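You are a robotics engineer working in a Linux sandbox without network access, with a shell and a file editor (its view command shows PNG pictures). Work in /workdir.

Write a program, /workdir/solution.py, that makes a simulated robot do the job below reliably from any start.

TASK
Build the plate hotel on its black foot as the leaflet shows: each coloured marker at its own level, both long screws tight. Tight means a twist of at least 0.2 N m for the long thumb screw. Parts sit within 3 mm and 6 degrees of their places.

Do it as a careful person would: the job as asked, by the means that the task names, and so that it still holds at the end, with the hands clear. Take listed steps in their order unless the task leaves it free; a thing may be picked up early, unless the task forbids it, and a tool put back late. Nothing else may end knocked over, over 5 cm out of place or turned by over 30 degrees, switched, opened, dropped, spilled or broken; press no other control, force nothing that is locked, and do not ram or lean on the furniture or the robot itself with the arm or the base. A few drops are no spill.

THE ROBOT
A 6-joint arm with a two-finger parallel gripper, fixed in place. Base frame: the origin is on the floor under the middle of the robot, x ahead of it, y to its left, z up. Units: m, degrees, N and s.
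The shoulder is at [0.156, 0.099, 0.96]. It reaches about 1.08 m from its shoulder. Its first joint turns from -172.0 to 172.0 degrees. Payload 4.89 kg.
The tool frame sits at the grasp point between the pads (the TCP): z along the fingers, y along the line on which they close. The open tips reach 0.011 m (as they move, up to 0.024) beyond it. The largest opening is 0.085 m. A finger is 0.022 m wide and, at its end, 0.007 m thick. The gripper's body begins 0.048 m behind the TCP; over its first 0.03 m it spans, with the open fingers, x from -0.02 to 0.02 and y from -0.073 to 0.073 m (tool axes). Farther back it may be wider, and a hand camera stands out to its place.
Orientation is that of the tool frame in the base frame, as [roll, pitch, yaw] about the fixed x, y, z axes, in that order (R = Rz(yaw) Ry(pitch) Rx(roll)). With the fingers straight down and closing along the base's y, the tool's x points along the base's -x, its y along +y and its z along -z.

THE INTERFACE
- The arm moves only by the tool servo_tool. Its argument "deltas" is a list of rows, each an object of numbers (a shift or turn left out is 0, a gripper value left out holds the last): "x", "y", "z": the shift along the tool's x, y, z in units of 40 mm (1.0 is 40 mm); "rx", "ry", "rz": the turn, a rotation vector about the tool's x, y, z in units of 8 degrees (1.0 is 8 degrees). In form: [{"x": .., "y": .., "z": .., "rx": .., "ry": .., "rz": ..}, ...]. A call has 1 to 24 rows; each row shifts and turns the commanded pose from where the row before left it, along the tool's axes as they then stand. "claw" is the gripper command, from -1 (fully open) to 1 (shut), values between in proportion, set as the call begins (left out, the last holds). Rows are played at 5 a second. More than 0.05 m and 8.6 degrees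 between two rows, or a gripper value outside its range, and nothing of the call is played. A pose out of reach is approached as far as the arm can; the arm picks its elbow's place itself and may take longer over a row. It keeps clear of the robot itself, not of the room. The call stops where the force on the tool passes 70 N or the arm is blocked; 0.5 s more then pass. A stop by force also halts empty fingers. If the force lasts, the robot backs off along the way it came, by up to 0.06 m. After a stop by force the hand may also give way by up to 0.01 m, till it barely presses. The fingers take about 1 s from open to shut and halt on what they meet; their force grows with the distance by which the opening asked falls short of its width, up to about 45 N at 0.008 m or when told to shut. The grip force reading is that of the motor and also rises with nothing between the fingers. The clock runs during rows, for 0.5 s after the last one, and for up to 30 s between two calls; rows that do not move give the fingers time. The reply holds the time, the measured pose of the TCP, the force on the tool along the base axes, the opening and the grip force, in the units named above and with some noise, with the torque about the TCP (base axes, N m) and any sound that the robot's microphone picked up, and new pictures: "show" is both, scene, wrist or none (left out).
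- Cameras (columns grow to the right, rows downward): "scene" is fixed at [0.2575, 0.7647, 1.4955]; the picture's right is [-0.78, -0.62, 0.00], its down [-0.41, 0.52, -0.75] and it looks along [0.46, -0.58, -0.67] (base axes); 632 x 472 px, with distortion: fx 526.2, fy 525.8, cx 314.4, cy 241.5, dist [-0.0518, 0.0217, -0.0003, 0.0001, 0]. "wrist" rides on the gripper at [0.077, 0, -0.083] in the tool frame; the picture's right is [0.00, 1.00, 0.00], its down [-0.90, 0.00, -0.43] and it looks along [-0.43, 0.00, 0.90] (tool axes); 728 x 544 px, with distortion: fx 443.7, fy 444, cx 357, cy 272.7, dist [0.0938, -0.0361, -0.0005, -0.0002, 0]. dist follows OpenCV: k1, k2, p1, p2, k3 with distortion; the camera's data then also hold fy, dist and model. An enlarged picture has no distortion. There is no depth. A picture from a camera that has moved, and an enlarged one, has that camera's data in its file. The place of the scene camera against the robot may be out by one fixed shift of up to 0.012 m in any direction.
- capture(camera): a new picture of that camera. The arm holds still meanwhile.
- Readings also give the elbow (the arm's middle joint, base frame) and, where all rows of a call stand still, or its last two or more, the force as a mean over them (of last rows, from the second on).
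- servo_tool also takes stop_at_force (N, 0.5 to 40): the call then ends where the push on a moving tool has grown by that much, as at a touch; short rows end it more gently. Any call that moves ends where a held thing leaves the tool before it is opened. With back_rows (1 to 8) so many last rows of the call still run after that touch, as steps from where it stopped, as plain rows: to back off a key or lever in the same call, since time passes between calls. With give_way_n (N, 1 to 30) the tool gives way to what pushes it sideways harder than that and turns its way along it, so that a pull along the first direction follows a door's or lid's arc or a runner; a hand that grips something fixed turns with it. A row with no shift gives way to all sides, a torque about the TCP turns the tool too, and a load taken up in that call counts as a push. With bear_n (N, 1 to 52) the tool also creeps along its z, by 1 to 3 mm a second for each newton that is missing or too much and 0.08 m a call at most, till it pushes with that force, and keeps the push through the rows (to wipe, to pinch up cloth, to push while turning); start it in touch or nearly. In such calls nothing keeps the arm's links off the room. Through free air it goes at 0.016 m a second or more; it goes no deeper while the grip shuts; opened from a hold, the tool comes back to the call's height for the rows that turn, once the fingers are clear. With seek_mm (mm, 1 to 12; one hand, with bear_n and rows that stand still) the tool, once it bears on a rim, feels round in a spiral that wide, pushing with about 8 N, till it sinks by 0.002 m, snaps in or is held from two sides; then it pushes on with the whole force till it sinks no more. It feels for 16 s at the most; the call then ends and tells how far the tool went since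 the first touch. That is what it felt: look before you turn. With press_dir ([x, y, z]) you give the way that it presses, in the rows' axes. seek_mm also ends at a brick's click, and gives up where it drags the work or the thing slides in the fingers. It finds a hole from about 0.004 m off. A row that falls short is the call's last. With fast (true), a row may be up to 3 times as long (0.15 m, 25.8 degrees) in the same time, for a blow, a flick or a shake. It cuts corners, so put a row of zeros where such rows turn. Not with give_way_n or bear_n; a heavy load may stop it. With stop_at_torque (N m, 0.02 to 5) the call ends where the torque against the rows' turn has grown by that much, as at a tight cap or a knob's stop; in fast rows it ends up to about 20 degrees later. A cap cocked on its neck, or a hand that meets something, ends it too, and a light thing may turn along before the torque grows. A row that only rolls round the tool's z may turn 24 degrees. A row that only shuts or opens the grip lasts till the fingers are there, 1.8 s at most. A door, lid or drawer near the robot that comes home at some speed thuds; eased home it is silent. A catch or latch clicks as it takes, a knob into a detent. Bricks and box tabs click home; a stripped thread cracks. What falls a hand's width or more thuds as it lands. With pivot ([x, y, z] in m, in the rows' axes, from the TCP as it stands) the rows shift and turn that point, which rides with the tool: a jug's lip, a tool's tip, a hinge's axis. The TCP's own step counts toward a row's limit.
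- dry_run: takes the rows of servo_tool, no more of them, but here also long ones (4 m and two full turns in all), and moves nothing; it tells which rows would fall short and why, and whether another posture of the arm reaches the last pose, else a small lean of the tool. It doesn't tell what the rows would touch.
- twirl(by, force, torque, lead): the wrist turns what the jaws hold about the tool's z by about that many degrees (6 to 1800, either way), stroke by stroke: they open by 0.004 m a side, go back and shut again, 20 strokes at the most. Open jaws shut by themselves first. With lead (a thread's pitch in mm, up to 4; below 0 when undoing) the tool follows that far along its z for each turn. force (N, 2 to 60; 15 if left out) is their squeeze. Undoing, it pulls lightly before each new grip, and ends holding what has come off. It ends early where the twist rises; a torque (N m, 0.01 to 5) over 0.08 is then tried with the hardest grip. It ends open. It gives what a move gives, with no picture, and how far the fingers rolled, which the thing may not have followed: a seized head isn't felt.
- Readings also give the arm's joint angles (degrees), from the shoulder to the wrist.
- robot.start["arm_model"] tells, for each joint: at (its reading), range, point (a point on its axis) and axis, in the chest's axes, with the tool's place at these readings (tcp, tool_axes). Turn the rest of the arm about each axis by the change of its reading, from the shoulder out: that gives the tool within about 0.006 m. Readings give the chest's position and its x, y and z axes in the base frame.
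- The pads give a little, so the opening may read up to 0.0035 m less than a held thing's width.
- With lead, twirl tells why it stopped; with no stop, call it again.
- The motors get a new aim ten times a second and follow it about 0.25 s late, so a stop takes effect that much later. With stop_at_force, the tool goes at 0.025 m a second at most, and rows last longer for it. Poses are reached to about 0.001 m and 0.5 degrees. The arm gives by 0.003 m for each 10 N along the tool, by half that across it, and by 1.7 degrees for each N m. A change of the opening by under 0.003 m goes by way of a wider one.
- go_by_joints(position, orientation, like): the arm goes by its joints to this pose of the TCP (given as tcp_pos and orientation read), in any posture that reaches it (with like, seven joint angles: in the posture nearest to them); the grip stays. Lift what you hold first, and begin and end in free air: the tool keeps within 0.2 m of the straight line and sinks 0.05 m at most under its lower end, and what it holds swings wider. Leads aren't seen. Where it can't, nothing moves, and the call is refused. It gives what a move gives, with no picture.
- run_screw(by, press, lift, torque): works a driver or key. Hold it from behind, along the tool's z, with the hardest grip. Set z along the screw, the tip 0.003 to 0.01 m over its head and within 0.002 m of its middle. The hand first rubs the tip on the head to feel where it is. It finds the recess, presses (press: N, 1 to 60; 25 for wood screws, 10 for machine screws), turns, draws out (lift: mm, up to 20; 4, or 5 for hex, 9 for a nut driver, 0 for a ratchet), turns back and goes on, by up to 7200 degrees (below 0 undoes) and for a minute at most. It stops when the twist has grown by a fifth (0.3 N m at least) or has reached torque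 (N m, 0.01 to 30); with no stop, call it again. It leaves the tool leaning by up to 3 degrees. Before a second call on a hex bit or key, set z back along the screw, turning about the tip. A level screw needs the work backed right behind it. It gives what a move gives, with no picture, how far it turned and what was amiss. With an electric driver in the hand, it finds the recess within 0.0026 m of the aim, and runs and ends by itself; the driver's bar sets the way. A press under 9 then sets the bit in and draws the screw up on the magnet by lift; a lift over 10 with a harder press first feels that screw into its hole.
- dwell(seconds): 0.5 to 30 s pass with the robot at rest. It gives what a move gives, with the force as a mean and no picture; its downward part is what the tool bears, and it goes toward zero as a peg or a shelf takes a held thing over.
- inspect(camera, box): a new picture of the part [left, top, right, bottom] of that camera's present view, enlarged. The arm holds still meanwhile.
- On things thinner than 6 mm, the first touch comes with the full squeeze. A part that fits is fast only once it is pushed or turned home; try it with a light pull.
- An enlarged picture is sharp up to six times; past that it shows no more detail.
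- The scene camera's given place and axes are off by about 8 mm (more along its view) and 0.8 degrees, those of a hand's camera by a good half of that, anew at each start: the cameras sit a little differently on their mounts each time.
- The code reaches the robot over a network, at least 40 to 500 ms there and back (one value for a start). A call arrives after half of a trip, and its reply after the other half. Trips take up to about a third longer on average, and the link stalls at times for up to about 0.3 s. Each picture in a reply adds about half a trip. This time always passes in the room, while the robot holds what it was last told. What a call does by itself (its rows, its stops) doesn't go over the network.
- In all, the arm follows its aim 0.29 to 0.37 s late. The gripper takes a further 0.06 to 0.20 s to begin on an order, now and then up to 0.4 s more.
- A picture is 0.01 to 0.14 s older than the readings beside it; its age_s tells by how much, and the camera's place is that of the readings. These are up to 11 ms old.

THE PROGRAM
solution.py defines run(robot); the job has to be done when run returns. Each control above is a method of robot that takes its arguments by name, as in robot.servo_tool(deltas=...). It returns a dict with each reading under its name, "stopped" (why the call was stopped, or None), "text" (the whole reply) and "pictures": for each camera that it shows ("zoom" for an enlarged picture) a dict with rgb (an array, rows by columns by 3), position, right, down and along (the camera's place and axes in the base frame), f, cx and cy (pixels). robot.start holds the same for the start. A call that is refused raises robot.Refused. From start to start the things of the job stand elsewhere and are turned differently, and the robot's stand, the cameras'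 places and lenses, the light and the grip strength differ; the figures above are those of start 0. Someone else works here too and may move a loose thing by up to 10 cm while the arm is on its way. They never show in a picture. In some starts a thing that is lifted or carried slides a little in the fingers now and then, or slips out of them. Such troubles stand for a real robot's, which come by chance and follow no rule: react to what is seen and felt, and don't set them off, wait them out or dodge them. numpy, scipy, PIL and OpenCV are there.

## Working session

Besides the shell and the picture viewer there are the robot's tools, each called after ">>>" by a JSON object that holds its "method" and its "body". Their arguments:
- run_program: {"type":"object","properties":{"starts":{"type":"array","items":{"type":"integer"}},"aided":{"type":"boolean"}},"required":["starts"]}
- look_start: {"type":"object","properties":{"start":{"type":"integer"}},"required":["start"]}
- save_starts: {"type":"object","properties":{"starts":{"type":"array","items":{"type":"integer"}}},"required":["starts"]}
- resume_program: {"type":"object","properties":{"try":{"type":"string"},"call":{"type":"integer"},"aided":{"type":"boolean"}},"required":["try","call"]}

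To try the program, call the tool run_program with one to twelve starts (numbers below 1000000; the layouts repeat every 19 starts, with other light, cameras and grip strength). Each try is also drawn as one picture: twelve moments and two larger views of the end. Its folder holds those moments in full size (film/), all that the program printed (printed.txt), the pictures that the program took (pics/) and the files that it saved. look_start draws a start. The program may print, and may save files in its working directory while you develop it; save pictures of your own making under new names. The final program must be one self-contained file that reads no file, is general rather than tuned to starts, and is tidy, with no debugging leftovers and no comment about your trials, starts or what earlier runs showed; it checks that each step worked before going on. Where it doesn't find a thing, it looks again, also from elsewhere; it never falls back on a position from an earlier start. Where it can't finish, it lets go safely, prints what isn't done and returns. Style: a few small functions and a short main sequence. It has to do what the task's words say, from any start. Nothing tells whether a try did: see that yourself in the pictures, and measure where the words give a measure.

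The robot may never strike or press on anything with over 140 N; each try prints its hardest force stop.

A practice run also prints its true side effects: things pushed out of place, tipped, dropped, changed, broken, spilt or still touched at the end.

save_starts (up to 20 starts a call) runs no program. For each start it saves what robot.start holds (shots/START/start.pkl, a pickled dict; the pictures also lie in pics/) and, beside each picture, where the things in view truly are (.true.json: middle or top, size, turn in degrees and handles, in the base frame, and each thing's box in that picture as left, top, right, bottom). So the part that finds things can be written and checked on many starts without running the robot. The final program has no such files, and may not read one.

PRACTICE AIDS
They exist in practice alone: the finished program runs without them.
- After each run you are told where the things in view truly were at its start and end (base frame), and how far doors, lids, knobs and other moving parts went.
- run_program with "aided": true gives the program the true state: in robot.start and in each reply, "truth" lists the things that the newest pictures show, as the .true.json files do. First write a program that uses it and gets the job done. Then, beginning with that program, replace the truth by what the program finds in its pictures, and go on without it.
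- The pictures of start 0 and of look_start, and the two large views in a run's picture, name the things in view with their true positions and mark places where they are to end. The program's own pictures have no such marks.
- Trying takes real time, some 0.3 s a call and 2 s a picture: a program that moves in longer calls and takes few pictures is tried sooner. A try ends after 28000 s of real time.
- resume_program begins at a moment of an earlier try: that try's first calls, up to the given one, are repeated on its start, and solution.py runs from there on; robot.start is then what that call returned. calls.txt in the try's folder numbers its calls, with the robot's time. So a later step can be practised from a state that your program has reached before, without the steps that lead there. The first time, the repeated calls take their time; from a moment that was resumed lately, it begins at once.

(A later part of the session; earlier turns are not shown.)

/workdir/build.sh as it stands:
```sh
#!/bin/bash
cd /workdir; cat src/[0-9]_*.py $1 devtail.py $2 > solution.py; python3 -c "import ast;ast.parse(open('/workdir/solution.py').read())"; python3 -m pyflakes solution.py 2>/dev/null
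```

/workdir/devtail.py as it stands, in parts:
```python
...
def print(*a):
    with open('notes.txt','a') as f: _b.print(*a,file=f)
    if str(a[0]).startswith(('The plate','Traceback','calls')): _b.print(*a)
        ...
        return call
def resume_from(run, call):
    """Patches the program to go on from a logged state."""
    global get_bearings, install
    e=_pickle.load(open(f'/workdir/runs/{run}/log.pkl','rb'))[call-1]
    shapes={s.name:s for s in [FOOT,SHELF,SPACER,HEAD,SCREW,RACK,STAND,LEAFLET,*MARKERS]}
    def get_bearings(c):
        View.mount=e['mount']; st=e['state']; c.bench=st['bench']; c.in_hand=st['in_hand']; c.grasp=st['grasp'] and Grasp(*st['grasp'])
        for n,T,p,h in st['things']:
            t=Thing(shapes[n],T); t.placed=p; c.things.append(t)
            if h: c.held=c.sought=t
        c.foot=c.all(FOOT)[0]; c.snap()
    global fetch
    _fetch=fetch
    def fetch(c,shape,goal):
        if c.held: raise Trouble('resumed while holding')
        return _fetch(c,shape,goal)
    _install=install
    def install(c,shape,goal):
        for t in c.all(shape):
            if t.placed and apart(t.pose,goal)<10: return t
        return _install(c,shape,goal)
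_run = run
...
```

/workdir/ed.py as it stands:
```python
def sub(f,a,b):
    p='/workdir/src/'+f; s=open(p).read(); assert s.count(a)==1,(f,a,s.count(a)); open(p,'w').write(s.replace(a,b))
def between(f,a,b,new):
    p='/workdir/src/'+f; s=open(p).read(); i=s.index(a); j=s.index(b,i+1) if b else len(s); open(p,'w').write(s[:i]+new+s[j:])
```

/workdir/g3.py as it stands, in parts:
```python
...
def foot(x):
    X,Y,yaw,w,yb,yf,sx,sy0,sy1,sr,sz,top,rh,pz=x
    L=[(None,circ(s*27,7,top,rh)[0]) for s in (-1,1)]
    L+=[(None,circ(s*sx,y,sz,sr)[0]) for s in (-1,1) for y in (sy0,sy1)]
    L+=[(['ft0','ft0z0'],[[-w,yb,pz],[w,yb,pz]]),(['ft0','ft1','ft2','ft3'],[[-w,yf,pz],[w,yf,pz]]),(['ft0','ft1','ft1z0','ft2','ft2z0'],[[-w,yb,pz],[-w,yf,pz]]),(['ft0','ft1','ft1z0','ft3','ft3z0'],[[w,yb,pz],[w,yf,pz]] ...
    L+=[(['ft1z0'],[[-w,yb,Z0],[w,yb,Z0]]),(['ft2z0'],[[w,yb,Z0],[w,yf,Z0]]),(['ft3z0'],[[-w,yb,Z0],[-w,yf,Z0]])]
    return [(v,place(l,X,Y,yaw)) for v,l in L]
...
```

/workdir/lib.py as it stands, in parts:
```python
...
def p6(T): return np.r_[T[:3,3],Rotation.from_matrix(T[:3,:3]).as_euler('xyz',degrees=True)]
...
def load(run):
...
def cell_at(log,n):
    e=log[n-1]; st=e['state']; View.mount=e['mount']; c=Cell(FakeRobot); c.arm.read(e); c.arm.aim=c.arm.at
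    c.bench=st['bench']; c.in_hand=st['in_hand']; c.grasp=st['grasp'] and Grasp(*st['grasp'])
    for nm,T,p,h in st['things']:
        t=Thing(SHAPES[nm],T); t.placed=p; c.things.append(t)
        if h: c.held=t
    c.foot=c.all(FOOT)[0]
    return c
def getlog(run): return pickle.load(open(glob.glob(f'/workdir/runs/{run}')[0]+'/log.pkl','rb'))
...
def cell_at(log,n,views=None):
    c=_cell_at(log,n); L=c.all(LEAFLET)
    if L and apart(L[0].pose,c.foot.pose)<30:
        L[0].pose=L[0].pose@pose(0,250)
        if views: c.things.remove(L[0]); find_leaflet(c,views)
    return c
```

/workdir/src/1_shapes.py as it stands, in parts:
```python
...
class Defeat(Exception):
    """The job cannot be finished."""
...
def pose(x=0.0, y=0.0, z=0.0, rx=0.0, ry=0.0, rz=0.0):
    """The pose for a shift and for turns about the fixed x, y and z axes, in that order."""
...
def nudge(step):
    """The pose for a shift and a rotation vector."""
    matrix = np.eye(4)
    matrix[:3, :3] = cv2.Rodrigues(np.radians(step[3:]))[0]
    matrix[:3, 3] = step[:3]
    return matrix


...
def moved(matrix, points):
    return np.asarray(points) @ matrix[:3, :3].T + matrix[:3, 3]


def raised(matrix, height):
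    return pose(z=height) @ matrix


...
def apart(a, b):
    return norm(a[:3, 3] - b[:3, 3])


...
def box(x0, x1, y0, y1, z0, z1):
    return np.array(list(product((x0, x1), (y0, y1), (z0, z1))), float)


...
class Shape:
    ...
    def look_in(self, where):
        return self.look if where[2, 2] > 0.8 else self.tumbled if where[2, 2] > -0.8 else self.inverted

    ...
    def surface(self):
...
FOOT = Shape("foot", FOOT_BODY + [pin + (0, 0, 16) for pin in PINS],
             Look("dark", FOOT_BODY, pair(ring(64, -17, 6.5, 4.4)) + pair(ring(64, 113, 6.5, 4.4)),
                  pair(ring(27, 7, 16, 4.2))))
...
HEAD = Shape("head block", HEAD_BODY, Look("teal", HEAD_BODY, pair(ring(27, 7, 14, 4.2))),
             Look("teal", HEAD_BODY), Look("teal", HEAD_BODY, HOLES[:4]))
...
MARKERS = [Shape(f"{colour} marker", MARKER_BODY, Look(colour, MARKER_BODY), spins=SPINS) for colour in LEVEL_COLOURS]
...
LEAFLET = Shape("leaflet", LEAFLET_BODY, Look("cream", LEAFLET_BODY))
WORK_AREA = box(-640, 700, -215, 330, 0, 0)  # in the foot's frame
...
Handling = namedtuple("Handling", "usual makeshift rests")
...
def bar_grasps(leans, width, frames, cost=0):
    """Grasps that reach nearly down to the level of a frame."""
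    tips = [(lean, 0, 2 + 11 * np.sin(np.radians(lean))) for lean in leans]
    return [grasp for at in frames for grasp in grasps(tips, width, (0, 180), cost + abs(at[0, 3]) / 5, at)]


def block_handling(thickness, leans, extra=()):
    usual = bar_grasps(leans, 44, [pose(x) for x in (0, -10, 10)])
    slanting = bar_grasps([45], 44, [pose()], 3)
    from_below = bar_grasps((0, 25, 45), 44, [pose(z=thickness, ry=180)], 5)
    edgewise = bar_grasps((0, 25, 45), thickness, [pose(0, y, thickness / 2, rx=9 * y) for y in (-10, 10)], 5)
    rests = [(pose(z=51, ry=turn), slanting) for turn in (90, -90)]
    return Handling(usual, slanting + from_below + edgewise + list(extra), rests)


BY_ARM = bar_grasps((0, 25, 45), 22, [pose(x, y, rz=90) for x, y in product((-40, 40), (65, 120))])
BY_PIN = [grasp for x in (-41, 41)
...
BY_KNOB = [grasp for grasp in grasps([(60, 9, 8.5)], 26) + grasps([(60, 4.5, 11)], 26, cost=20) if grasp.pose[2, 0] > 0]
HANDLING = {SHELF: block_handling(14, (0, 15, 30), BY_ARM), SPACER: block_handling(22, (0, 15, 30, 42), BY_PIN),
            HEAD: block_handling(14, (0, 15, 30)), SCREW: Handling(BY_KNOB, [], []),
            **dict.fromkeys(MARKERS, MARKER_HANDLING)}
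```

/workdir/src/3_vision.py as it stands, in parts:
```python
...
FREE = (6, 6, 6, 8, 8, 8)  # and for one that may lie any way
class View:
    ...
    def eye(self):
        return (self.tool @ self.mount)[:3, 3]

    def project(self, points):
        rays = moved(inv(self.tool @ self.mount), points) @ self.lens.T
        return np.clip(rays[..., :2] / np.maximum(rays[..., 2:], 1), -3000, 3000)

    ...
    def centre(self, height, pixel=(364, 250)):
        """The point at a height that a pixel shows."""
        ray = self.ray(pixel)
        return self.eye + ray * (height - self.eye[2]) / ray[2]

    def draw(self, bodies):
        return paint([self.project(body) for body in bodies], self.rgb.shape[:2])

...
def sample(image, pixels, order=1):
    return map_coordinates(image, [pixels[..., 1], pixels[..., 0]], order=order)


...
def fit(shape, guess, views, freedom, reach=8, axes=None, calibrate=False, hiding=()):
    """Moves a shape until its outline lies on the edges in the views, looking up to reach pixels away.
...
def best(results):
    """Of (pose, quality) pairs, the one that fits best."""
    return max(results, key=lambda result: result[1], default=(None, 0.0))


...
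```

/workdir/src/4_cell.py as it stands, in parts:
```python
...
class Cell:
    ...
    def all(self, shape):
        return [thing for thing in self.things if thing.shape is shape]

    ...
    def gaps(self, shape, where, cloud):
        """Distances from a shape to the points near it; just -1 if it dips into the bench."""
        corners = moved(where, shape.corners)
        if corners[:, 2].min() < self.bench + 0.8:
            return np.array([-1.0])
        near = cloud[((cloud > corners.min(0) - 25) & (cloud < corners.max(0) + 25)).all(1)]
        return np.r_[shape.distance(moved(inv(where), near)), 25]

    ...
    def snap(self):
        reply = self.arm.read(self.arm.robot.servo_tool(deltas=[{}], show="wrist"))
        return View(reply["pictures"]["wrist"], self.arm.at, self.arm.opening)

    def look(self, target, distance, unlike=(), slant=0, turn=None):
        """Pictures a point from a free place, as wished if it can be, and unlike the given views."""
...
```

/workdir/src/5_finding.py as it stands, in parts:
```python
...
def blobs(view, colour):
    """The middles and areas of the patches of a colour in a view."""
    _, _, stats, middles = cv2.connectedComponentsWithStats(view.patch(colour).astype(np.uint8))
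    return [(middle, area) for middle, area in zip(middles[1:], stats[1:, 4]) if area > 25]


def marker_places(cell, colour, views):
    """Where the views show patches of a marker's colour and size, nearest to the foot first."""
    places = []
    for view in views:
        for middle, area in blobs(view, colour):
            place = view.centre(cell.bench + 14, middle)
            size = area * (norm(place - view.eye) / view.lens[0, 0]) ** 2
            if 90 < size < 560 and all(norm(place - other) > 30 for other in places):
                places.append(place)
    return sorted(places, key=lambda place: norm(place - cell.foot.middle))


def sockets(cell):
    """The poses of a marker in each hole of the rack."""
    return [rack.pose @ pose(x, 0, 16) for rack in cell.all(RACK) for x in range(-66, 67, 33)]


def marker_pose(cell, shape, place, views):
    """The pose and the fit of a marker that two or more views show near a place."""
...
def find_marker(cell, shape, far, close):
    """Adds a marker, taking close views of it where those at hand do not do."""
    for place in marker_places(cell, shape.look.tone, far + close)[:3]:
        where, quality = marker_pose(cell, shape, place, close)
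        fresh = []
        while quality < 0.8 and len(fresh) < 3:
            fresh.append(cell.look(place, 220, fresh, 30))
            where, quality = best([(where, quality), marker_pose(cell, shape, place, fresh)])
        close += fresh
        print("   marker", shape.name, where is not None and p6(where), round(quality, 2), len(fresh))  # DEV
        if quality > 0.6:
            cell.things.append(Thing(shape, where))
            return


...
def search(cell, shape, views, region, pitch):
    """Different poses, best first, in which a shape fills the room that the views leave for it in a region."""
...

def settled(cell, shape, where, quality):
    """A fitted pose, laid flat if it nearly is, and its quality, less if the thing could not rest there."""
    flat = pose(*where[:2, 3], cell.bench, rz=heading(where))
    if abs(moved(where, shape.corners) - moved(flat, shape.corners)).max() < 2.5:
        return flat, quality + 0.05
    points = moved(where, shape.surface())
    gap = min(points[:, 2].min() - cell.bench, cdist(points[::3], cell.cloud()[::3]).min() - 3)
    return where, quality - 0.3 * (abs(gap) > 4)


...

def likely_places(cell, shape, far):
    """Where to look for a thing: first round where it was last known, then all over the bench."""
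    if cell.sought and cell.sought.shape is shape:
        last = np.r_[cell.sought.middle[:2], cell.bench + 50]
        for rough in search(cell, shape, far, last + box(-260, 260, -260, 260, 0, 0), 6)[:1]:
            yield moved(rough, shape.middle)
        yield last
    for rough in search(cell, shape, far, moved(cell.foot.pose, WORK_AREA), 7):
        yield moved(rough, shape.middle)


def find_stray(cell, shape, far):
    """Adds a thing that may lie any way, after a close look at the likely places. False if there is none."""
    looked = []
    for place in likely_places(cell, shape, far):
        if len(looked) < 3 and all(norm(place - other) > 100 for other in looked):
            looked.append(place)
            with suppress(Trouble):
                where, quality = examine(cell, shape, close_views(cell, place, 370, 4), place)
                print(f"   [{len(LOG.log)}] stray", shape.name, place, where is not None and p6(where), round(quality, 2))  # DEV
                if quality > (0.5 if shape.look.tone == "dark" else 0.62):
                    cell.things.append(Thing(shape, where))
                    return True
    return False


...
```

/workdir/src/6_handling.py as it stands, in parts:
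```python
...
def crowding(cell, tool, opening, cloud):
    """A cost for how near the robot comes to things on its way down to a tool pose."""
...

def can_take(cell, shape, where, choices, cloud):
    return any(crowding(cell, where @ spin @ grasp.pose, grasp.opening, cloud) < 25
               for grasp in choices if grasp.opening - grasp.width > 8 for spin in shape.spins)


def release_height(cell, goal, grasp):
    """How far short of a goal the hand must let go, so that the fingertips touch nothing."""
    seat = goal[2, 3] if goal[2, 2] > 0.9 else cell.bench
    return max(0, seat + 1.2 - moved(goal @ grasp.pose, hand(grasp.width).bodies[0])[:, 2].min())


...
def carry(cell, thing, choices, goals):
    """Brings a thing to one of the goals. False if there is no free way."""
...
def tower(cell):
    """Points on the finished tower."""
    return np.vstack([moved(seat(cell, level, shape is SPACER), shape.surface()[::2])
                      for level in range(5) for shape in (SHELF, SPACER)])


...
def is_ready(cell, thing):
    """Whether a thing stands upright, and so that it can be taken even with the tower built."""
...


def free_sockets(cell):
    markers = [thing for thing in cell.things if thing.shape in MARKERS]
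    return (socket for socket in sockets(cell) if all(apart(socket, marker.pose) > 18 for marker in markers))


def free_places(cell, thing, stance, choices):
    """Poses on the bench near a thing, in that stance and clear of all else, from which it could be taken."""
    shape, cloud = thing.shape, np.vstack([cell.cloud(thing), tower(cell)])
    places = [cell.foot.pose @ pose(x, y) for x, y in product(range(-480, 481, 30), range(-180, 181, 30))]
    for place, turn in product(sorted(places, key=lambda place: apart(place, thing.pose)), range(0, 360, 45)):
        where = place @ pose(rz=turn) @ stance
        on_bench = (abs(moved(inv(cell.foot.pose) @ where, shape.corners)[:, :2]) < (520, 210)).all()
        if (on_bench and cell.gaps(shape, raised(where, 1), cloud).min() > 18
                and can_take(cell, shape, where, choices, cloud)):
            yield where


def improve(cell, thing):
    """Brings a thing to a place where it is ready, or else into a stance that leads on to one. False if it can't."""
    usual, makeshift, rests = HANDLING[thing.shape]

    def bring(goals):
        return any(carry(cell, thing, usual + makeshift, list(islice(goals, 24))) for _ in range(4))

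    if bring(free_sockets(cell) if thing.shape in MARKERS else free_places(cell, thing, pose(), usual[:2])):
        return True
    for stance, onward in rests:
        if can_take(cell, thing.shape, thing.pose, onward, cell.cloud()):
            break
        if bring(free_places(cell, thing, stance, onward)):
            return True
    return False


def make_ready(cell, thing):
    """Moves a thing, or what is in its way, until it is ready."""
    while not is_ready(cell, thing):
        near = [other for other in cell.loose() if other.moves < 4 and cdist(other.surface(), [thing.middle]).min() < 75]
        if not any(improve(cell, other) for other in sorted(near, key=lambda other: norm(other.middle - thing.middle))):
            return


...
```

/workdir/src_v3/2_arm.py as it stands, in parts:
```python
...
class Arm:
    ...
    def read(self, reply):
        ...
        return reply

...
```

```bash
cd /workdir; python3 - <<'E'
from ed import *
between('6_handling.py','def can_take','def release_height','''def can_take(cell, shape, where, choices, cloud, play=8):
    """Whether one of the grasps that open by more than that play has room at a thing."""
    return any(crowding(cell, where @ spin @ grasp.pose, grasp.opening, cloud) < 30
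               for grasp in choices if grasp.opening - grasp.width > play for spin in shape.spins)


''')
between('6_handling.py','def free_sockets','def make_ready','''def free_sockets(cell):
    markers = [thing for thing in cell.things if thing.shape in MARKERS]
    return [socket for socket in sockets(cell) if all(apart(socket, marker.pose) > 18 for marker in markers)]


def free_places(cell, thing, choices, stance, onward):
    """Clear places near a thing to which the grasps can bring it in a stance, and from which the onward ones take it."""
    shape, cloud = thing.shape, np.vstack([cell.cloud(thing), tower(cell)])
    choices = [grasp for grasp in choices if min((stance @ spin @ grasp.pose)[2, 2] for spin in shape.spins) < -0.5]
    places = [cell.foot.pose @ pose(x, y) for x, y in product(range(-480, 481, 30), range(-150, 181, 30)) if choices]
    places.sort(key=lambda place: apart(place, thing.pose))
    poses = (place @ pose(rz=turn) @ stance for place, turn in product(places, range(0, 360, 45)))
    return list(islice((
        where for where in poses
        if (abs(moved(inv(cell.foot.pose) @ where, shape.corners)[:, :2]) < (520, 210)).all()
        and cell.gaps(shape, raised(where, 1), cloud).min() > 18
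        and can_take(cell, shape, where, choices, cloud, 0) and can_take(cell, shape, where, onward, cloud)), 24))


def improve(cell, thing):
    """Brings a thing to a place where it is ready, or else into a stance that leads on to one. False if it can't."""
    shape, cloud = thing.shape, cell.cloud()
    usual, makeshift, rests = HANDLING[shape]
    choices = [grasp for grasp in usual + makeshift if can_take(cell, shape, thing.pose, [grasp], cloud, 0)]
    goals = free_sockets(cell) if shape in MARKERS else free_places(cell, thing, choices, pose(), usual[:2])
    if carry(cell, thing, choices, goals):
        return True
    for stance, onward in rests:
        if can_take(cell, shape, thing.pose, onward, cloud):
            break
        if carry(cell, thing, choices, free_places(cell, thing, choices, stance, onward)):
            return True
    return False


''')
sub('1_shapes.py','''    rests = [(pose(z=51, ry=turn), slanting) for turn in (90, -90)]
''','''    rests = [(pose(z=51, ry=90), slanting), (pose(z=51, ry=-90), slanting),
             (pose(z=thickness, ry=180), bar_grasps([45], 44, [pose(z=thickness, ry=180)]))]
''') if 0 else None
between('5_finding.py','def settled','def likely_places','''def laid_flat(cell, shape, where):
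    """The nearest pose in which a thing stands squarely on the bench."""
    axis, middle = where[:3, abs(where[2, :3]).argmax()], moved(where, shape.middle)
    turn = Rotation.align_vectors([(0, 0, np.sign(axis[2]))], [axis])[0].as_rotvec(degrees=True)
    flat = nudge(np.r_[middle, turn]) @ pose(*-middle) @ where
    return raised(flat, cell.bench - moved(flat, shape.corners)[:, 2].min())


def settled(cell, shape, where, quality):
    """A fitted pose, laid flat if it nearly is, and its merit: more for extra marks, less if it could not rest."""
    quality += 0.07 * max(len(shape.look_in(where).spots) - len(shape.look.spots), 0)
    flat = laid_flat(cell, shape, where)
    if abs(moved(where, shape.corners) - moved(flat, shape.corners)).max() < 2.5:
        return flat, quality + 0.05
    points = moved(where, shape.surface())
    gap = min(points[:, 2].min() - cell.bench, cdist(points[::3], cell.cloud()[::3]).min() - 3)
    return where, quality - 0.3 * (abs(gap) > 4)


def examine(cell, shape, views, place):
    """The pose and the fit of a thing that close views show near a place, lying any way."""
    def fits(guesses):
        return [settled(cell, shape, *fit(shape, guess, views, FREE, 10)) for guess in guesses]

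    guesses = search(cell, shape, views, place + box(-190, 190, -190, 190, 0, 0), 4)[:10]
    results = fits(guesses + [laid_flat(cell, shape, guess) for guess in guesses[:3]])
    results.sort(key=lambda result: -result[1])
    middle = shape.bodies[0].mean(0)
    flips = [pose(*middle, *turn) @ pose(*-middle) for turn in 180 * np.eye(3)]
    results += fits(where @ flip for where, _ in results[:3] for flip in flips)
    global RES; RES = results  # DEV
    return best(results)


''')
E
cat > t14.py <<'E'
from t13 import *
log,es,mk=load('020_start241')
for n in (421,483,500,564):
    c=cell_at(log,n); c.held=None; views=[mk(i) for i,(m,e) in enumerate(es) if m<=n][-4:]
    w,q=examine(c,HEAD,views,np.array([854,-187,795.]))
    print(n,p6(w),sorted([(round(float(q),2),round(float(w[2,2]),2)) for w,q in lib.RES])[::-1][:8])
c=cell_at(log,570); c.held=None; t=c.all(HEAD)[0]; t0=time.time(); make_ready(c,t); print(is_ready(c,t),time.time()-t0)
log,es,mk=load('020_start230'); c=cell_at(log,100)
V=[mk(i) for i,(m,e) in enumerate(es) if 80<m<100][:4]
print(marker_places(c,'red',V))
c.travel=lambda *a:None; c.snap=lambda:None
for sh,sl in ((0,0),(130,30),(-100,-15)):
    for x in (470,170,-130,-420):
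        try: c.look(moved(c.foot.pose,(x+sh,80,0)),620,slant=sl)
        except Trouble: print('no look',sh,x)
E
python3 t14.py 2>&1 | cut -c1-300
```

```text
421 [ 853.7 -187.4  752.7 -180.     0.   -90.6] [(1.07, -1.0), (1.07, -1.0), (1.07, -1.0), (0.93, 1.0), (0.92, 1.0), (0.92, 1.0), (0.61, -0.78), (0.6, -0.77)]
483 [ 853.9 -187.   752.7 -180.     0.   -90.8] [(1.06, -1.0), (1.06, -1.0), (1.06, -1.0), (0.92, 1.0), (0.9, 1.0), (0.9, 1.0), (0.66, 0.93), (0.61, -0.78)]
500 [ 854.  -187.   752.7 -180.     0.   -90.7] [(1.04, -1.0), (1.04, -1.0), (1.04, -1.0), (0.91, 1.0), (0.91, 1.0), (0.91, 1.0), (0.59, 0.78), (0.59, -0.78)]
564 [ 856.4 -186.6  752.7 -180.     0.   -90.7] [(1.07, -1.0), (1.07, -1.0), (0.92, 1.0), (0.92, 1.0), (0.92, 1.0), (0.84, -0.93), (0.82, -0.93), (0.7, 0.93)]
    move head block [ 856.8 -186.6  753.8] tilt 176 -> [ 700.2 -170.1  789.7] tilt 90 lean 155 w 44 56 crowd 2.8 0.2s
    move head block [ 700.2 -170.1  789.7] tilt 90 -> [ 670.2 -230.   738.7] tilt 0 lean 30 w 44 56 crowd 2.8 0.3s
True 8.050174713134766
[array([490.4,  41.2, 754.1]), array([ 500.3, -270.7,  754.1]), array([486.3, 182.2, 754.1]), array([1219.1,  -67.6,  754.1]), array([1209.3, -219.7,  754.1]), array([1241.8, -222.4,  754.1]), array([ 654.8, -719.1,  754.1]), array([ 658.1, -799.5,  754.1]), array([ 656.6, -839.5,  754.1])]
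```

```bash
cd /workdir; python3 - <<'E'
from ed import *
between('1_shapes.py','def block_handling','BY_ARM =','''def block_handling(thickness, leans, extra=(), rim=0):
    usual = bar_grasps(leans, 44, [pose(x) for x in (0, -10, 10)])
    slanting = bar_grasps([45], 44, [pose()], 3)
    steep, flipping = (bar_grasps(leans, 44, [pose(z=thickness, ry=180)], 5) for leans in ((0, 25), (45,)))
    edgewise = bar_grasps((0, 25, 45), thickness, [pose(0, y, thickness / 2, rx=9 * y) for y in (-10, 10)], 5)
    rests = [(pose(z=51, ry=90), slanting), (pose(z=51, ry=-90), slanting), (pose(z=thickness + rim, ry=180), flipping)]
    return Handling(usual, [*slanting, *steep, *flipping, *edgewise, *extra], rests)


''')
sub('1_shapes.py','block_handling(14, (0, 15, 30), BY_ARM)','block_handling(14, (0, 15, 30), BY_ARM, rim=4)')
sub('5_finding.py','''            if 90 < size < 560 and all(norm(place - other) > 30 for other in places):
''','''            on_bench = sample(view.draw([moved(cell.foot.pose, WORK_AREA)]), view.project(place[None] - (0, 0, 14)), 0)
            if on_bench and 90 < size < 560 and all(norm(place - other) > 30 for other in places):
''') if 0 else None
between('5_finding.py','def marker_places','def sockets','''def marker_places(cell, colour, views):
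    """Where on the bench the views show patches of a marker's colour and size, nearest to the foot first."""
    places, area = [], WORK_AREA[:, :2]
    for view in views:
        for middle, count in blobs(view, colour):
            place = view.centre(cell.bench + 14, middle)
            size, spot = count * (norm(place - view.eye) / view.lens[0, 0]) ** 2, moved(inv(cell.foot.pose), place)[:2]
            on_bench = (spot > area.min(0) - 25).all() and (spot < area.max(0)).all()
            if on_bench and 90 < size < 560 and all(norm(place - other) > 30 for other in places):
                places.append(place)
    return sorted(places, key=lambda place: norm(place - cell.foot.middle))


'''.replace('spot','seen'))
sub('5_finding.py','''        while quality < 0.8 and len(fresh) < 3:
            fresh.append(cell.look(place, 220, fresh, 30))
            where, quality = best([(where, quality), marker_pose(cell, shape, place, fresh)])
''','''        with suppress(Trouble):
            while quality < 0.8 and len(fresh) < 3:
                fresh.append(cell.look(place, 220, fresh, 30))
                where, quality = best([(where, quality), marker_pose(cell, shape, place, fresh)])
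''')
s=open('devtail.py').read()
s=s.replace("def resume_from(run, call):","def resume_from(run, call, steps=99):")
s=s.replace("c.foot=c.all(FOOT)[0]; c.snap()","""c.foot=c.all(FOOT)[0]; c.snap(); L=c.all(LEAFLET)[0]
        if apart(L.pose,c.foot.pose)<30: L.pose=L.pose@pose(0,250)""")
s=s.replace("""        return _install(c,shape,goal)""","""        left.append(0)
        if len(left)>steps: raise Defeat('end of practice')
        return _install(c,shape,goal)""").replace("    _install=install\n","    _install=install; left=[]\n")
open('devtail.py','w').write(s)
E
cp post.py post_drop.py; ./pr.sh 019_start213 | grep -n "TEST DROP\|stray"; python3 - <<'E'
from lib import *
log=getlog('019_start213')
for n in range(208,217): e=log[n-1]; print(n,e['tcp_pos'],e['opening'],list(e['pics']),[x[0] for x in e['state']['things'] if x[3]])
E
```

```text
80:[166] TEST DROP spacer [41.7 -82.9 -0. ] 66.0
83: [185] stray spacer [833.8 -218.7 793.3] [823.6 -216.8 742.5 -0.9 3.1 -84.2] 0.7
94:[212] TEST DROP shelf [0.3 -63.9 -0. ] 88.0
97: [231] stray shelf [835.9 -232.3 754.7] [782.7 -230.2 741.6 -1.9 -0.1 -92.1] 0.6
208 [0.7714, -0.4001, 0.7905] 0.057 [] ['shelf']
209 [0.7699, -0.3988, 0.7648] 0.057 [] ['shelf']
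210 [0.77, -0.3989, 0.7652] 0.0439 [] ['shelf']
211 [0.7713, -0.3988, 0.7905] 0.0439 [] ['shelf']
212 [0.7692, -0.1646, 0.8962] 0.0439 [] ['shelf']
213 [0.768, -0.0998, 0.8952] 0.0564 [] ['shelf']
214 [0.768, -0.0997, 0.8952] 0.0002 [] ['shelf']
215 [0.7667, -0.0987, 0.9421] 0.0002 [] ['shelf']
216 [0.7283, 0.2413, 1.2594] 0.0853 [] ['shelf']
```

```bash
cd /workdir && ls && wc -l src/* && cat build.sh && cat post.py && cat devtail.py
```

```text
ba.py
ba2.py
body.py
build.sh
cases.pkl
dev.py
devtail.py
drop.py
ed.py
exp.py
exp_seek.py
far.pkl
g1.py
g2.py
g3.py
geo.py
lib.py
mont.py
o1.txt
o2.txt
pics
post.py
post_drop.py
pr.sh
runs
shots
solution.py
src
src_v2
src_v3
start0
t1.py
t10.py
t11.py
t12.py
t13.py
t14.py
t2.py
t3.py
t4.py
t5.py
t6.py
t7.py
t8.py
t9.py
v
  236 src/1_shapes.py
  113 src/2_arm.py
  202 src/3_vision.py
  100 src/4_cell.py
  317 src/5_finding.py
  243 src/6_handling.py
  197 src/7_job.py
 1408 total
#!/bin/bash
cd /workdir; cat src/[0-9]_*.py $1 devtail.py $2 > solution.py; python3 -c "import ast;ast.parse(open('/workdir/solution.py').read())"; python3 -m pyflakes solution.py 2>/dev/null
DROP_FROM,DROP_MAX,DROP_P=60,3,0.45
_put=put; _D=dict(n=0,rng=None,last=None)
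def put(cell,goal):
    if _D['rng'] is None: _D['rng']=np.random.default_rng(int(abs(View.mount[0,3])*1e6))
    rng=_D['rng']; z=goal[2,3]-cell.bench
    if cell.held.shape in (SHELF,SPACER,HEAD) and z>DROP_FROM and _D['n']<DROP_MAX and _D['last']!=round(z) and rng.random()<DROP_P:
        _D['n']+=1; _D['last']=round(z)
        d=(cell.held.pose[:3,3]-goal[:3,3])*(1,1,0); d=d/norm(d)*rng.uniform(60,170)
        end=raised(goal,rng.uniform(35,55))@inv(cell.in_hand)
        start=pose(*d)@end
        if in_reach(start) and cell.room(start,50,cell.cloud())>8:
            cell.travel(start); print(f'[{len(LOG.log)}] TEST DROP',cell.held.shape.name,d,z)
            cell.arm.follow([end],30,opening=cell.grasp.opening)
            cell.arm.grip(0)
            raise Trouble('test drop')
    return _put(cell,goal)


# ======== development logging (not part of the final program)
import pickle as _pickle, time as _time, traceback as _tb
np.set_printoptions(precision=1, suppress=True, linewidth=170)
def p6(T): return np.r_[T[:3,3],Rotation.from_matrix(T[:3,:3]).as_euler('xyz',degrees=True)]
_CELL=[]
import builtins as _b, warnings as _w
_w.simplefilter('ignore')
def print(*a):
    with open('notes.txt','a') as f: _b.print(*a,file=f)
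    if str(a[0]).startswith(('The plate','Traceback','calls')): _b.print(*a)
_init=Cell.__init__
def _i(s,r): _init(s,r); _CELL.append(s)
Cell.__init__=_i
def _state():
    if not _CELL: return None
    c=_CELL[-1]
    return dict(things=[(t.shape.name,t.pose.copy(),t.placed,t is c.held or t is c.sought) for t in c.things],bench=c.bench,in_hand=c.in_hand,grasp=c.grasp and tuple(c.grasp))
class _Logged:
    def __init__(s, robot):
        s._r, s.start, s.Refused, s.log, s.notes = robot, robot.start, robot.Refused, [], []
    def __getattr__(s, name):
        def call(**kw):
            r = getattr(s._r, name)(**kw)
            e = {k: v for k, v in r.items() if k != 'pictures'}
            e['pics'] = {c: {k: v for k, v in p.items() if k != 'rgb'} for c, p in (r.get('pictures') or {}).items()}
            e.update(call=name, kw=kw, mount=View.mount.copy(), state=_state()); s.log.append(e)
            st=r.get('stopped')
            if st and name!='twirl' and 'changed by as much' not in st and 'it sank' not in st: print(f'   [{len(s.log)}] t={r.get("t")} STOP:', st.split(';')[0], r.get('tcp_pos'))
            return r
        return call
def resume_from(run, call, steps=99):
    """Patches the program to go on from a logged state."""
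    global get_bearings, install
    e=_pickle.load(open(f'/workdir/runs/{run}/log.pkl','rb'))[call-1]
    shapes={s.name:s for s in [FOOT,SHELF,SPACER,HEAD,SCREW,RACK,STAND,LEAFLET,*MARKERS]}
    def get_bearings(c):
        View.mount=e['mount']; st=e['state']; c.bench=st['bench']; c.in_hand=st['in_hand']; c.grasp=st['grasp'] and Grasp(*st['grasp'])
        for n,T,p,h in st['things']:
            t=Thing(shapes[n],T); t.placed=p; c.things.append(t)
            if h: c.held=c.sought=t
        c.foot=c.all(FOOT)[0]; c.snap(); L=c.all(LEAFLET)[0]
        if apart(L.pose,c.foot.pose)<30: L.pose=L.pose@pose(0,250)
    global fetch
    _fetch=fetch
    def fetch(c,shape,goal):
        if c.held: raise Trouble('resumed while holding')
        return _fetch(c,shape,goal)
    _install=install; left=[]
    def install(c,shape,goal):
        for t in c.all(shape):
            if t.placed and apart(t.pose,goal)<10: return t
        left.append(0)
        if len(left)>steps: raise Defeat('end of practice')
        return _install(c,shape,goal)
_run = run
def run(robot):
    global LOG
    LOG = _Logged(robot); t0 = _time.time()
    try: _run(LOG)
    except Exception: print(_tb.format_exc())
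    finally:
        _pickle.dump(LOG.log, open('log.pkl', 'wb')); print('calls', len(LOG.log), 'sim', LOG.log[-1].get('t'), 'real', round(_time.time() - t0), 'cpu', round(_time.process_time()))
```

```bash
cd /workdir && cat src/1_shapes.py src/2_arm.py
```

```text
"""Builds the plate hotel, guided by the hand camera.

Lengths are in mm and angles in degrees. A pose is a 4x4 matrix. The frame of a stacked part
lies under the middle of its back bar, with x along the bar and y along the shelf arms.
"""
import re
from collections import namedtuple
from contextlib import suppress
from functools import lru_cache
from itertools import islice, product

import cv2
import numpy as np
from numpy.linalg import inv, norm
from scipy.ndimage import map_coordinates
from scipy.spatial import ConvexHull
from scipy.spatial.distance import cdist
from scipy.spatial.transform import Rotation

LEVEL_COLOURS = ("red", "yellow", "green", "blue", "purple")  # the leaflet's order, bottom to top
HUES = dict(red=33, yellow=78, green=167, teal=222, blue=249, purple=292)
BENCH_HEIGHT = 740  # nominal; measured anew on the foot


class Trouble(Exception):
    """A step did not work, and may be tried again."""


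class Defeat(Exception):
    """The job cannot be finished."""


# ---------------------------------------------------------------- poses

def pose(x=0.0, y=0.0, z=0.0, rx=0.0, ry=0.0, rz=0.0):
    """The pose for a shift and for turns about the fixed x, y and z axes, in that order."""
    matrix = np.eye(4)
    if rx or ry or rz:
        matrix[:3, :3] = Rotation.from_euler("xyz", [rx, ry, rz], degrees=True).as_matrix()
    matrix[:3, 3] = x, y, z
    return matrix


def nudge(step):
    """The pose for a shift and a rotation vector."""
    matrix = np.eye(4)
    matrix[:3, :3] = cv2.Rodrigues(np.radians(step[3:]))[0]
    matrix[:3, 3] = step[:3]
    return matrix


def offset(start, end):
    """The shift and rotation vector that lead from one pose to another, in the axes of the first."""
    step = inv(start) @ end
    return np.r_[step[:3, 3], Rotation.from_matrix(step[:3, :3]).as_rotvec(degrees=True)]


def moved(matrix, points):
    return np.asarray(points) @ matrix[:3, :3].T + matrix[:3, 3]


def raised(matrix, height):
    return pose(z=height) @ matrix


def backed(tool, distance):
    """A tool pose drawn back that far, as nearly upward as the pads let it."""
    up = (0, 0, 1) - tool[2, 1] * tool[:3, 1]
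    return pose(*distance * up / max(norm(up), 0.01)) @ tool


def apart(a, b):
    return norm(a[:3, 3] - b[:3, 3])


def heading(matrix):
    return np.degrees(np.arctan2(matrix[1, 0], matrix[0, 0]))


DOWN = pose(ry=180)


# ---------------------------------------------------------------- shapes

def box(x0, x1, y0, y1, z0, z1):
    return np.array(list(product((x0, x1), (y0, y1), (z0, z1))), float)


def ring(x, y, z, radius, count=16):
    angle = np.arange(count) * 2 * np.pi / count
    return np.c_[x + radius * np.cos(angle), y + radius * np.sin(angle), np.full(count, z)]


def rod(x, y, *profile):
    """A round body from (height, radius) pairs."""
    return np.vstack([ring(x, y, z, radius) for z, radius in profile])


def pair(corners, axis=0):
    """A body and its mirror image."""
    return [corners, corners * np.where(np.arange(3) == axis, -1, 1)]


# What sets a thing off from its surroundings, the bodies that make up its outline,
# and round marks on it with less and with more of that tone.
Look = namedtuple("Look", "tone bodies spots pits", defaults=((), ()))


class Shape:
    """A union of convex bodies, with its look when upright, tumbled and upside down."""

    def __init__(self, name, bodies, look=None, tumbled=None, inverted=None, spins=(0,)):
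        self.name, self.bodies, self.corners = name, bodies, np.vstack(bodies)
        self.planes = [np.unique(ConvexHull(body).equations.round(4), axis=0) for body in bodies]
        self.middle = (self.corners.min(0) + self.corners.max(0)) / 2
        self.look = look or Look(None, bodies)
        self.tumbled = tumbled or self.look
        self.inverted = inverted or self.tumbled
        self.spins = [pose(rz=spin) for spin in spins]  # turns that leave it as it is

    def look_in(self, where):
        return self.look if where[2, 2] > 0.8 else self.tumbled if where[2, 2] > -0.8 else self.inverted

    def distance(self, points):
        return np.min([(points @ p[:, :3].T + p[:, 3]).max(1) for p in self.planes], 0)

    @lru_cache(None)
    def surface(self):
        points = [self.corners]
        for body, planes in zip(self.bodies, self.planes):
            axes = [np.linspace(a, b, int((b - a) / 5) + 2) for a, b in zip(body.min(0), body.max(0))]
            grid = np.stack(np.meshgrid(*axes), -1).reshape(-1, 3)
            depth = (grid @ planes[:, :3].T + planes[:, 3]).max(1)
            points.append(grid[(depth < 0.05) & (depth > -3)])
        return np.vstack(points)


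def tip_reach(opening):
    """How far the fingertips stand beyond the TCP."""
    return np.sqrt(57.5 ** 2 - (opening / 2 - 5.7) ** 2) - 33.3


@lru_cache(None)
def hand(opening):
    """The gripper and its camera in the tool frame; the first six bodies are the fingers."""
    side, tip = opening / 2, tip_reach(opening)
    pad = box(-11, 11, side, side + 7.5, tip - 38, tip)
    link = np.vstack([box(-7, 7, side + 7, side + 12, tip - 6, tip - 5),
                      box(-8, 8, side + 7, side + 19, tip - 42, tip - 41)])
    knuckle = np.vstack([box(-17, 17, side + 1, side + 31, tip - 42, tip - 40), box(-21, 21, 12, 70, -62, -55)])
    return Shape("hand", pair(pad, 1) + pair(link, 1) + pair(knuckle, 1) + [
        box(-40, 40, -66, 66, -95, -50), rod(0, 0, (-80, 50), (-200, 50)),
        box(-64, -30, -30, 30, -134, -80), box(40, 116, -24, 24, -125, -73)])


SPINS = range(0, 360, 15)
PINS = pair(rod(41, -9, (0, 4), (17, 4), (21, 2)))
FOOT_BODY = [box(-74.6, 74.6, -33.8, 127.4, 0, 5), box(-51, 51, -22, 22, 5, 16), *pair(box(29, 51, 22, 118, 5, 16))]
FOOT = Shape("foot", FOOT_BODY + [pin + (0, 0, 16) for pin in PINS],
             Look("dark", FOOT_BODY, pair(ring(64, -17, 6.5, 4.4)) + pair(ring(64, 113, 6.5, 4.4)),
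                  pair(ring(27, 7, 16, 4.2))))
SHELF_BODY = [box(-51, 51, -22, 22, 0, 14), box(-48, -24, -48, -22, 0, 14), *pair(box(29, 51, 22, 52, 0, 14)),
              *pair(box(29, 51, 52, 157, 8, 14)), *pair(box(46, 51, 46, 157, 14, 18))]
HOLES = [*pair(ring(27, 7, 0, 4.3)), *pair(ring(41, -9, 0, 4.5)), ring(-36, -37, 0, 4.5)]  # for screws, pins and marker
SHELF = Shape("shelf", SHELF_BODY,
              Look("white", [body[1::2] for body in SHELF_BODY], [hole + (0, 0, 14) for hole in HOLES]),
              Look("cream", SHELF_BODY), Look("white", [body[::2] for body in SHELF_BODY[:6]], HOLES))
TAB = pose(-36, -37, 14)  # a marker's place on its shelf
SPACER_BODY = [box(-51, 51, -22, 22, 0, 22), *pair(box(29, 51, 22, 44, 18, 22))]
SPACER = Shape("spacer", SPACER_BODY + [pin + (0, 0, 22) for pin in PINS],
               Look("dark", SPACER_BODY, (), pair(ring(27, 7, 22, 4.2))), Look("dark", SPACER_BODY))
HEAD_BODY = [box(-51, 51, -22, 22, 0, 14)]
HEAD = Shape("head block", HEAD_BODY, Look("teal", HEAD_BODY, pair(ring(27, 7, 14, 4.2))),
             Look("teal", HEAD_BODY), Look("teal", HEAD_BODY, HOLES[:4]))
MARKER_BODY = [rod(0, 0, (0, 7.5), (14, 7.5), (15, 6.6)), rod(0, 0, (-10, 2.8), (-8.5, 4), (0, 4))]
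MARKERS = [Shape(f"{colour} marker", MARKER_BODY, Look(colour, MARKER_BODY), spins=SPINS) for colour in LEVEL_COLOURS]
KNOB = rod(0, 0, (6, 12.3), (7, 13), (20, 13), (21, 12.3))
SCREW_BODY = [KNOB, rod(0, 0, (0, 7.5), (6, 7.5)), rod(0, 0, (-180, 2.5), (0, 2.5))]
SCREW = Shape("screw", SCREW_BODY, Look("dark", [KNOB]), Look("dark", SCREW_BODY), spins=SPINS)
TIP_BODY = [rod(0, 0, (-180, 2), (-179, 2.5), (-130, 2.5))]
TIP = Shape("screw tip", TIP_BODY, Look("dark", TIP_BODY))
RACK_BODY = [box(-86, 86, -20, 20, 0, 16), box(-87, 87, -23, 23, 0, 4)]
RACK = Shape("rack", RACK_BODY, Look("dark", RACK_BODY, (), [ring(x, 0, 16, 4.5) for x in range(-66, 67, 33)]))
SLOTS = [pose(x, 0, 185) for x in (-30, 30)]  # the screws' places in their stand, which is known by their knobs
STAND = Shape("screw stand", [box(-50, 50, -20, 20, 0, 50), box(-51, 51, -23, 23, 0, 4)],
              Look("dark", [moved(slot, KNOB) for slot in SLOTS]))
LEAFLET_BODY = [np.vstack([box(-211, 211, 0, 4, 0, 1), box(-211, 211, 100, 104, 278, 280)])]
LEAFLET = Shape("leaflet", LEAFLET_BODY, Look("cream", LEAFLET_BODY))
WORK_AREA = box(-640, 700, -215, 330, 0, 0)  # in the foot's frame


# ---------------------------------------------------------------- ways to take things

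Grasp = namedtuple("Grasp", "pose width opening cost")

# The grasps to build with, more for bringing a thing to a better place, and the stances to leave
# it in on the way to standing upright, best first, each with the grasps that lead on from there.
Handling = namedtuple("Handling", "usual makeshift rests")


def grasps(tips, width, turns=(0,), cost=0, at=pose()):
    """Grasps round the origin of a frame, with the fingertips at (lean, ahead, height) for each turn of the hand."""
    return [Grasp(at @ pose(rz=turn) @ pose(-side * ahead, 0, height, ry=side * lean) @ DOWN
                  @ pose(z=-tip_reach(width)), width, width + play, cost + lean / 10 + (12 - play) / 2)
            for (lean, ahead, height), turn, play in product(tips, turns, (12, 6))
            for side in ((1, -1) if lean else (1,))]


def bar_grasps(leans, width, frames, cost=0):
    """Grasps that reach nearly down to the level of a frame."""
    tips = [(lean, 0, 2 + 11 * np.sin(np.radians(lean))) for lean in leans]
    return [grasp for at in frames for grasp in grasps(tips, width, (0, 180), cost + abs(at[0, 3]) / 5, at)]


def block_handling(thickness, leans, extra=(), rim=0):
    usual = bar_grasps(leans, 44, [pose(x) for x in (0, -10, 10)])
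    slanting = bar_grasps([45], 44, [pose()], 3)
    steep, flipping = (bar_grasps(leans, 44, [pose(z=thickness, ry=180)], 5) for leans in ((0, 25), (45,)))
    edgewise = bar_grasps((0, 25, 45), thickness, [pose(0, y, thickness / 2, rx=9 * y) for y in (-10, 10)], 5)
    rests = [(pose(z=51, ry=90), slanting), (pose(z=51, ry=-90), slanting), (pose(z=thickness + rim, ry=180), flipping)]
    return Handling(usual, [*slanting, *steep, *flipping, *edgewise, *extra], rests)


BY_ARM = bar_grasps((0, 25, 45), 22, [pose(x, y, rz=90) for x, y in product((-40, 40), (65, 120))])
BY_PIN = [grasp for x in (-41, 41)
          for grasp in grasps([(0, 0, 24), (30, 5, 29.5), (45, 5, 32)], 8, range(0, 360, 30), 5, pose(x, -9))]
RAISING = grasps([(35, -3, 4.7), (45, -2.2, 4.7)], 15)  # these turn a lying marker upright
TIPPING = grasps([(125, 3, 4.6)], 15)  # and these lay one down that stands on its head
SHIFTING = grasps([(90, 4.5, 13), (90, 4.5, 7.5), (90, 4.5, 0), (90, 2.5, 7.5), (180, 0, 12)], 15)
ENDWISE = [grasp._replace(pose=grasp.pose @ pose(rz=90)) for grasp in grasps([(90, 4, 2.5)], 25, cost=4)]
MARKER_HANDLING = Handling(grasps([(0, 0, 2.5), (20, 0, 6)], 15), RAISING + TIPPING + SHIFTING + ENDWISE,
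                           [(pose(z=7.5, ry=90), RAISING), (pose(z=15, ry=180), TIPPING)])
BY_KNOB = [grasp for grasp in grasps([(60, 9, 8.5)], 26) + grasps([(60, 4.5, 11)], 26, cost=20) if grasp.pose[2, 0] > 0]
HANDLING = {SHELF: block_handling(14, (0, 15, 30), BY_ARM, rim=4), SPACER: block_handling(22, (0, 15, 30, 42), BY_PIN),
            HEAD: block_handling(14, (0, 15, 30)), SCREW: Handling(BY_KNOB, [], []),
            **dict.fromkeys(MARKERS, MARKER_HANDLING)}
# ---------------------------------------------------------------- the arm

SHOULDER = np.array([60.0, 0.0, 960.0])
STRETCH = 806  # from the shoulder to the fourth joint, with the elbow still a little bent


def posture(tool):
    """The arm for a tool pose: its turn, the reach and height of the fourth joint, and the three wrist angles."""
    wrist = tool[:3, 3] - 242 * tool[:3, 2] - SHOULDER
    turn = np.degrees(np.arctan2(wrist[1], wrist[0]) - np.arcsin(134 / max(norm(wrist[:2]), 134)))
    back = pose(rz=-turn)
    axes = back @ tool @ DOWN
    angles = np.degrees(np.arctan2([axes[0, 2], -axes[1, 2], axes[1, 0]], [axes[2, 2], norm(axes[1, :2]), axes[1, 1]]))
    joint = moved(back, wrist) - moved(pose(ry=angles[0]), (100, 0, 0))
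    return np.r_[turn, joint[0], joint[2], angles]


def tool_pose(turn, reach, height, pitch, swing, roll):
    return (pose(*SHOULDER, rz=turn) @ pose(reach, 134, height, ry=pitch) @ pose(100, rx=swing)
            @ pose(z=-242, rz=roll) @ DOWN)


def in_reach(tool):
    _, reach, height, pitch, swing, roll = posture(tool)
    return (reach > 180 and np.hypot(reach, height) <= STRETCH + 0.1
            and -80 < pitch < 55 and abs(swing) < 66 and abs(roll) < 168)


def link_balls(tool):
    """Centres of balls of radius 65 that cover the wrist and the forearm."""
    turn, reach, height, pitch, swing, _ = posture(tool)
    base = pose(*SHOULDER, rz=turn)
    wrist = base @ pose(reach, 0, height, ry=pitch)
    length = np.hypot(reach, height)
    rise = np.arctan2(height, reach) + np.arccos(min((length ** 2 + 425 ** 2 - 392 ** 2) / (850 * length), 1))
    forearm = np.linspace((reach, 0, height), (425 * np.cos(rise), 0, 425 * np.sin(rise)), 7)
    return np.vstack([moved(base, forearm), moved(wrist, [(0, -15, 0), (0, 65, 0), (-15, 134, 0), (50, 134, 0)]),
                      moved(tool, [(0, 0, -200), (0, 0, -260)])])


def effort(start, end):
    """About how many seconds the arm takes from one tool pose to another."""
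    return np.max(np.abs(posture(end) - posture(start)) / (16, 220, 220, 40, 40, 40))


def lifted(tool, height):
    """The posture with the tool at least that high, drawn in as far as the arm's length asks."""
    turn, reach, level, *angles = posture(tool)
    level = min(level + max(height - tool[2, 3], 0), STRETCH - 30)
    return np.r_[turn, min(reach, np.sqrt(STRETCH ** 2 - level ** 2)), level, angles]


def eased(path):
    """The path with its last stretch in ever shorter rows."""
    before = path[max(len(path) - 2, 0)]
    return path[:-1] + [before @ nudge(share * offset(before, path[-1])) for share in (0.55, 0.85, 1)]


def sweep(start, end):
    """Tool poses along an even change of posture, a row apart."""
    count = int(np.ceil(np.max(np.abs(end - start) / (2.6, 40, 40, 6, 6, 7)) - 0.001))
    return [tool_pose(*between) for between in np.linspace(start, end, count + 1)[1:]]


class Arm:
    """The robot's controls in poses and millimetres."""

    def __init__(self, robot):
        self.robot = robot
        self.read(robot.start)
        self.aim = self.at

    def read(self, reply):
        self.at = pose(*1000 * np.array(reply["tcp_pos"]), *reply["orientation"])
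        self.opening = 1000 * reply["opening"]
        return reply

    def follow(self, path, pace=48.0, opening=None, **options):
        """Goes straight from pose to pose, at most pace mm a row. False if the move was stopped."""
        rows = []
        if opening is not None:
            options["claw"] = float(np.clip(1 - opening / 42.5, -1, 1))
        for goal in path:
            whole = offset(self.aim, goal)
            count = int(max(norm(whole[:3]) / pace, norm(whole[3:]) / min(pace / 3, 8.4))) + 1
            stops = [self.aim @ nudge(whole * k / count) for k in range(count + 1)]
            rows += [offset(a, b) / (40, 40, 40, 8, 8, 8) for a, b in zip(stops, stops[1:])]
            self.aim = goal
        for first in range(0, len(rows), 24):
            deltas = [dict(zip(("x", "y", "z", "rx", "ry", "rz"), row.tolist())) for row in rows[first:first + 24]]
            if self.read(self.robot.servo_tool(deltas=deltas, **options))["stopped"]:
                self.aim = self.at
                return False
        return True

    def settle(self, goal):
        """Creeps to a pose until the readings agree with it."""
        for _ in range(3):
            if not self.follow([goal], 5) or apart(self.at, goal) < 0.5:
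                break
            self.aim = self.at
        if apart(self.at, goal) > 3:
            raise Trouble("the arm fell short of its aim")

    def feel(self):
        """Presses lightly down and feels round for a hole."""
        self.read(self.robot.servo_tool(deltas=[{}], bear_n=8, seek_mm=5, press_dir=(-self.at[2, :3]).tolist()))
        self.aim = self.at

    def grip(self, opening):
        self.follow([self.aim], opening=opening)
```

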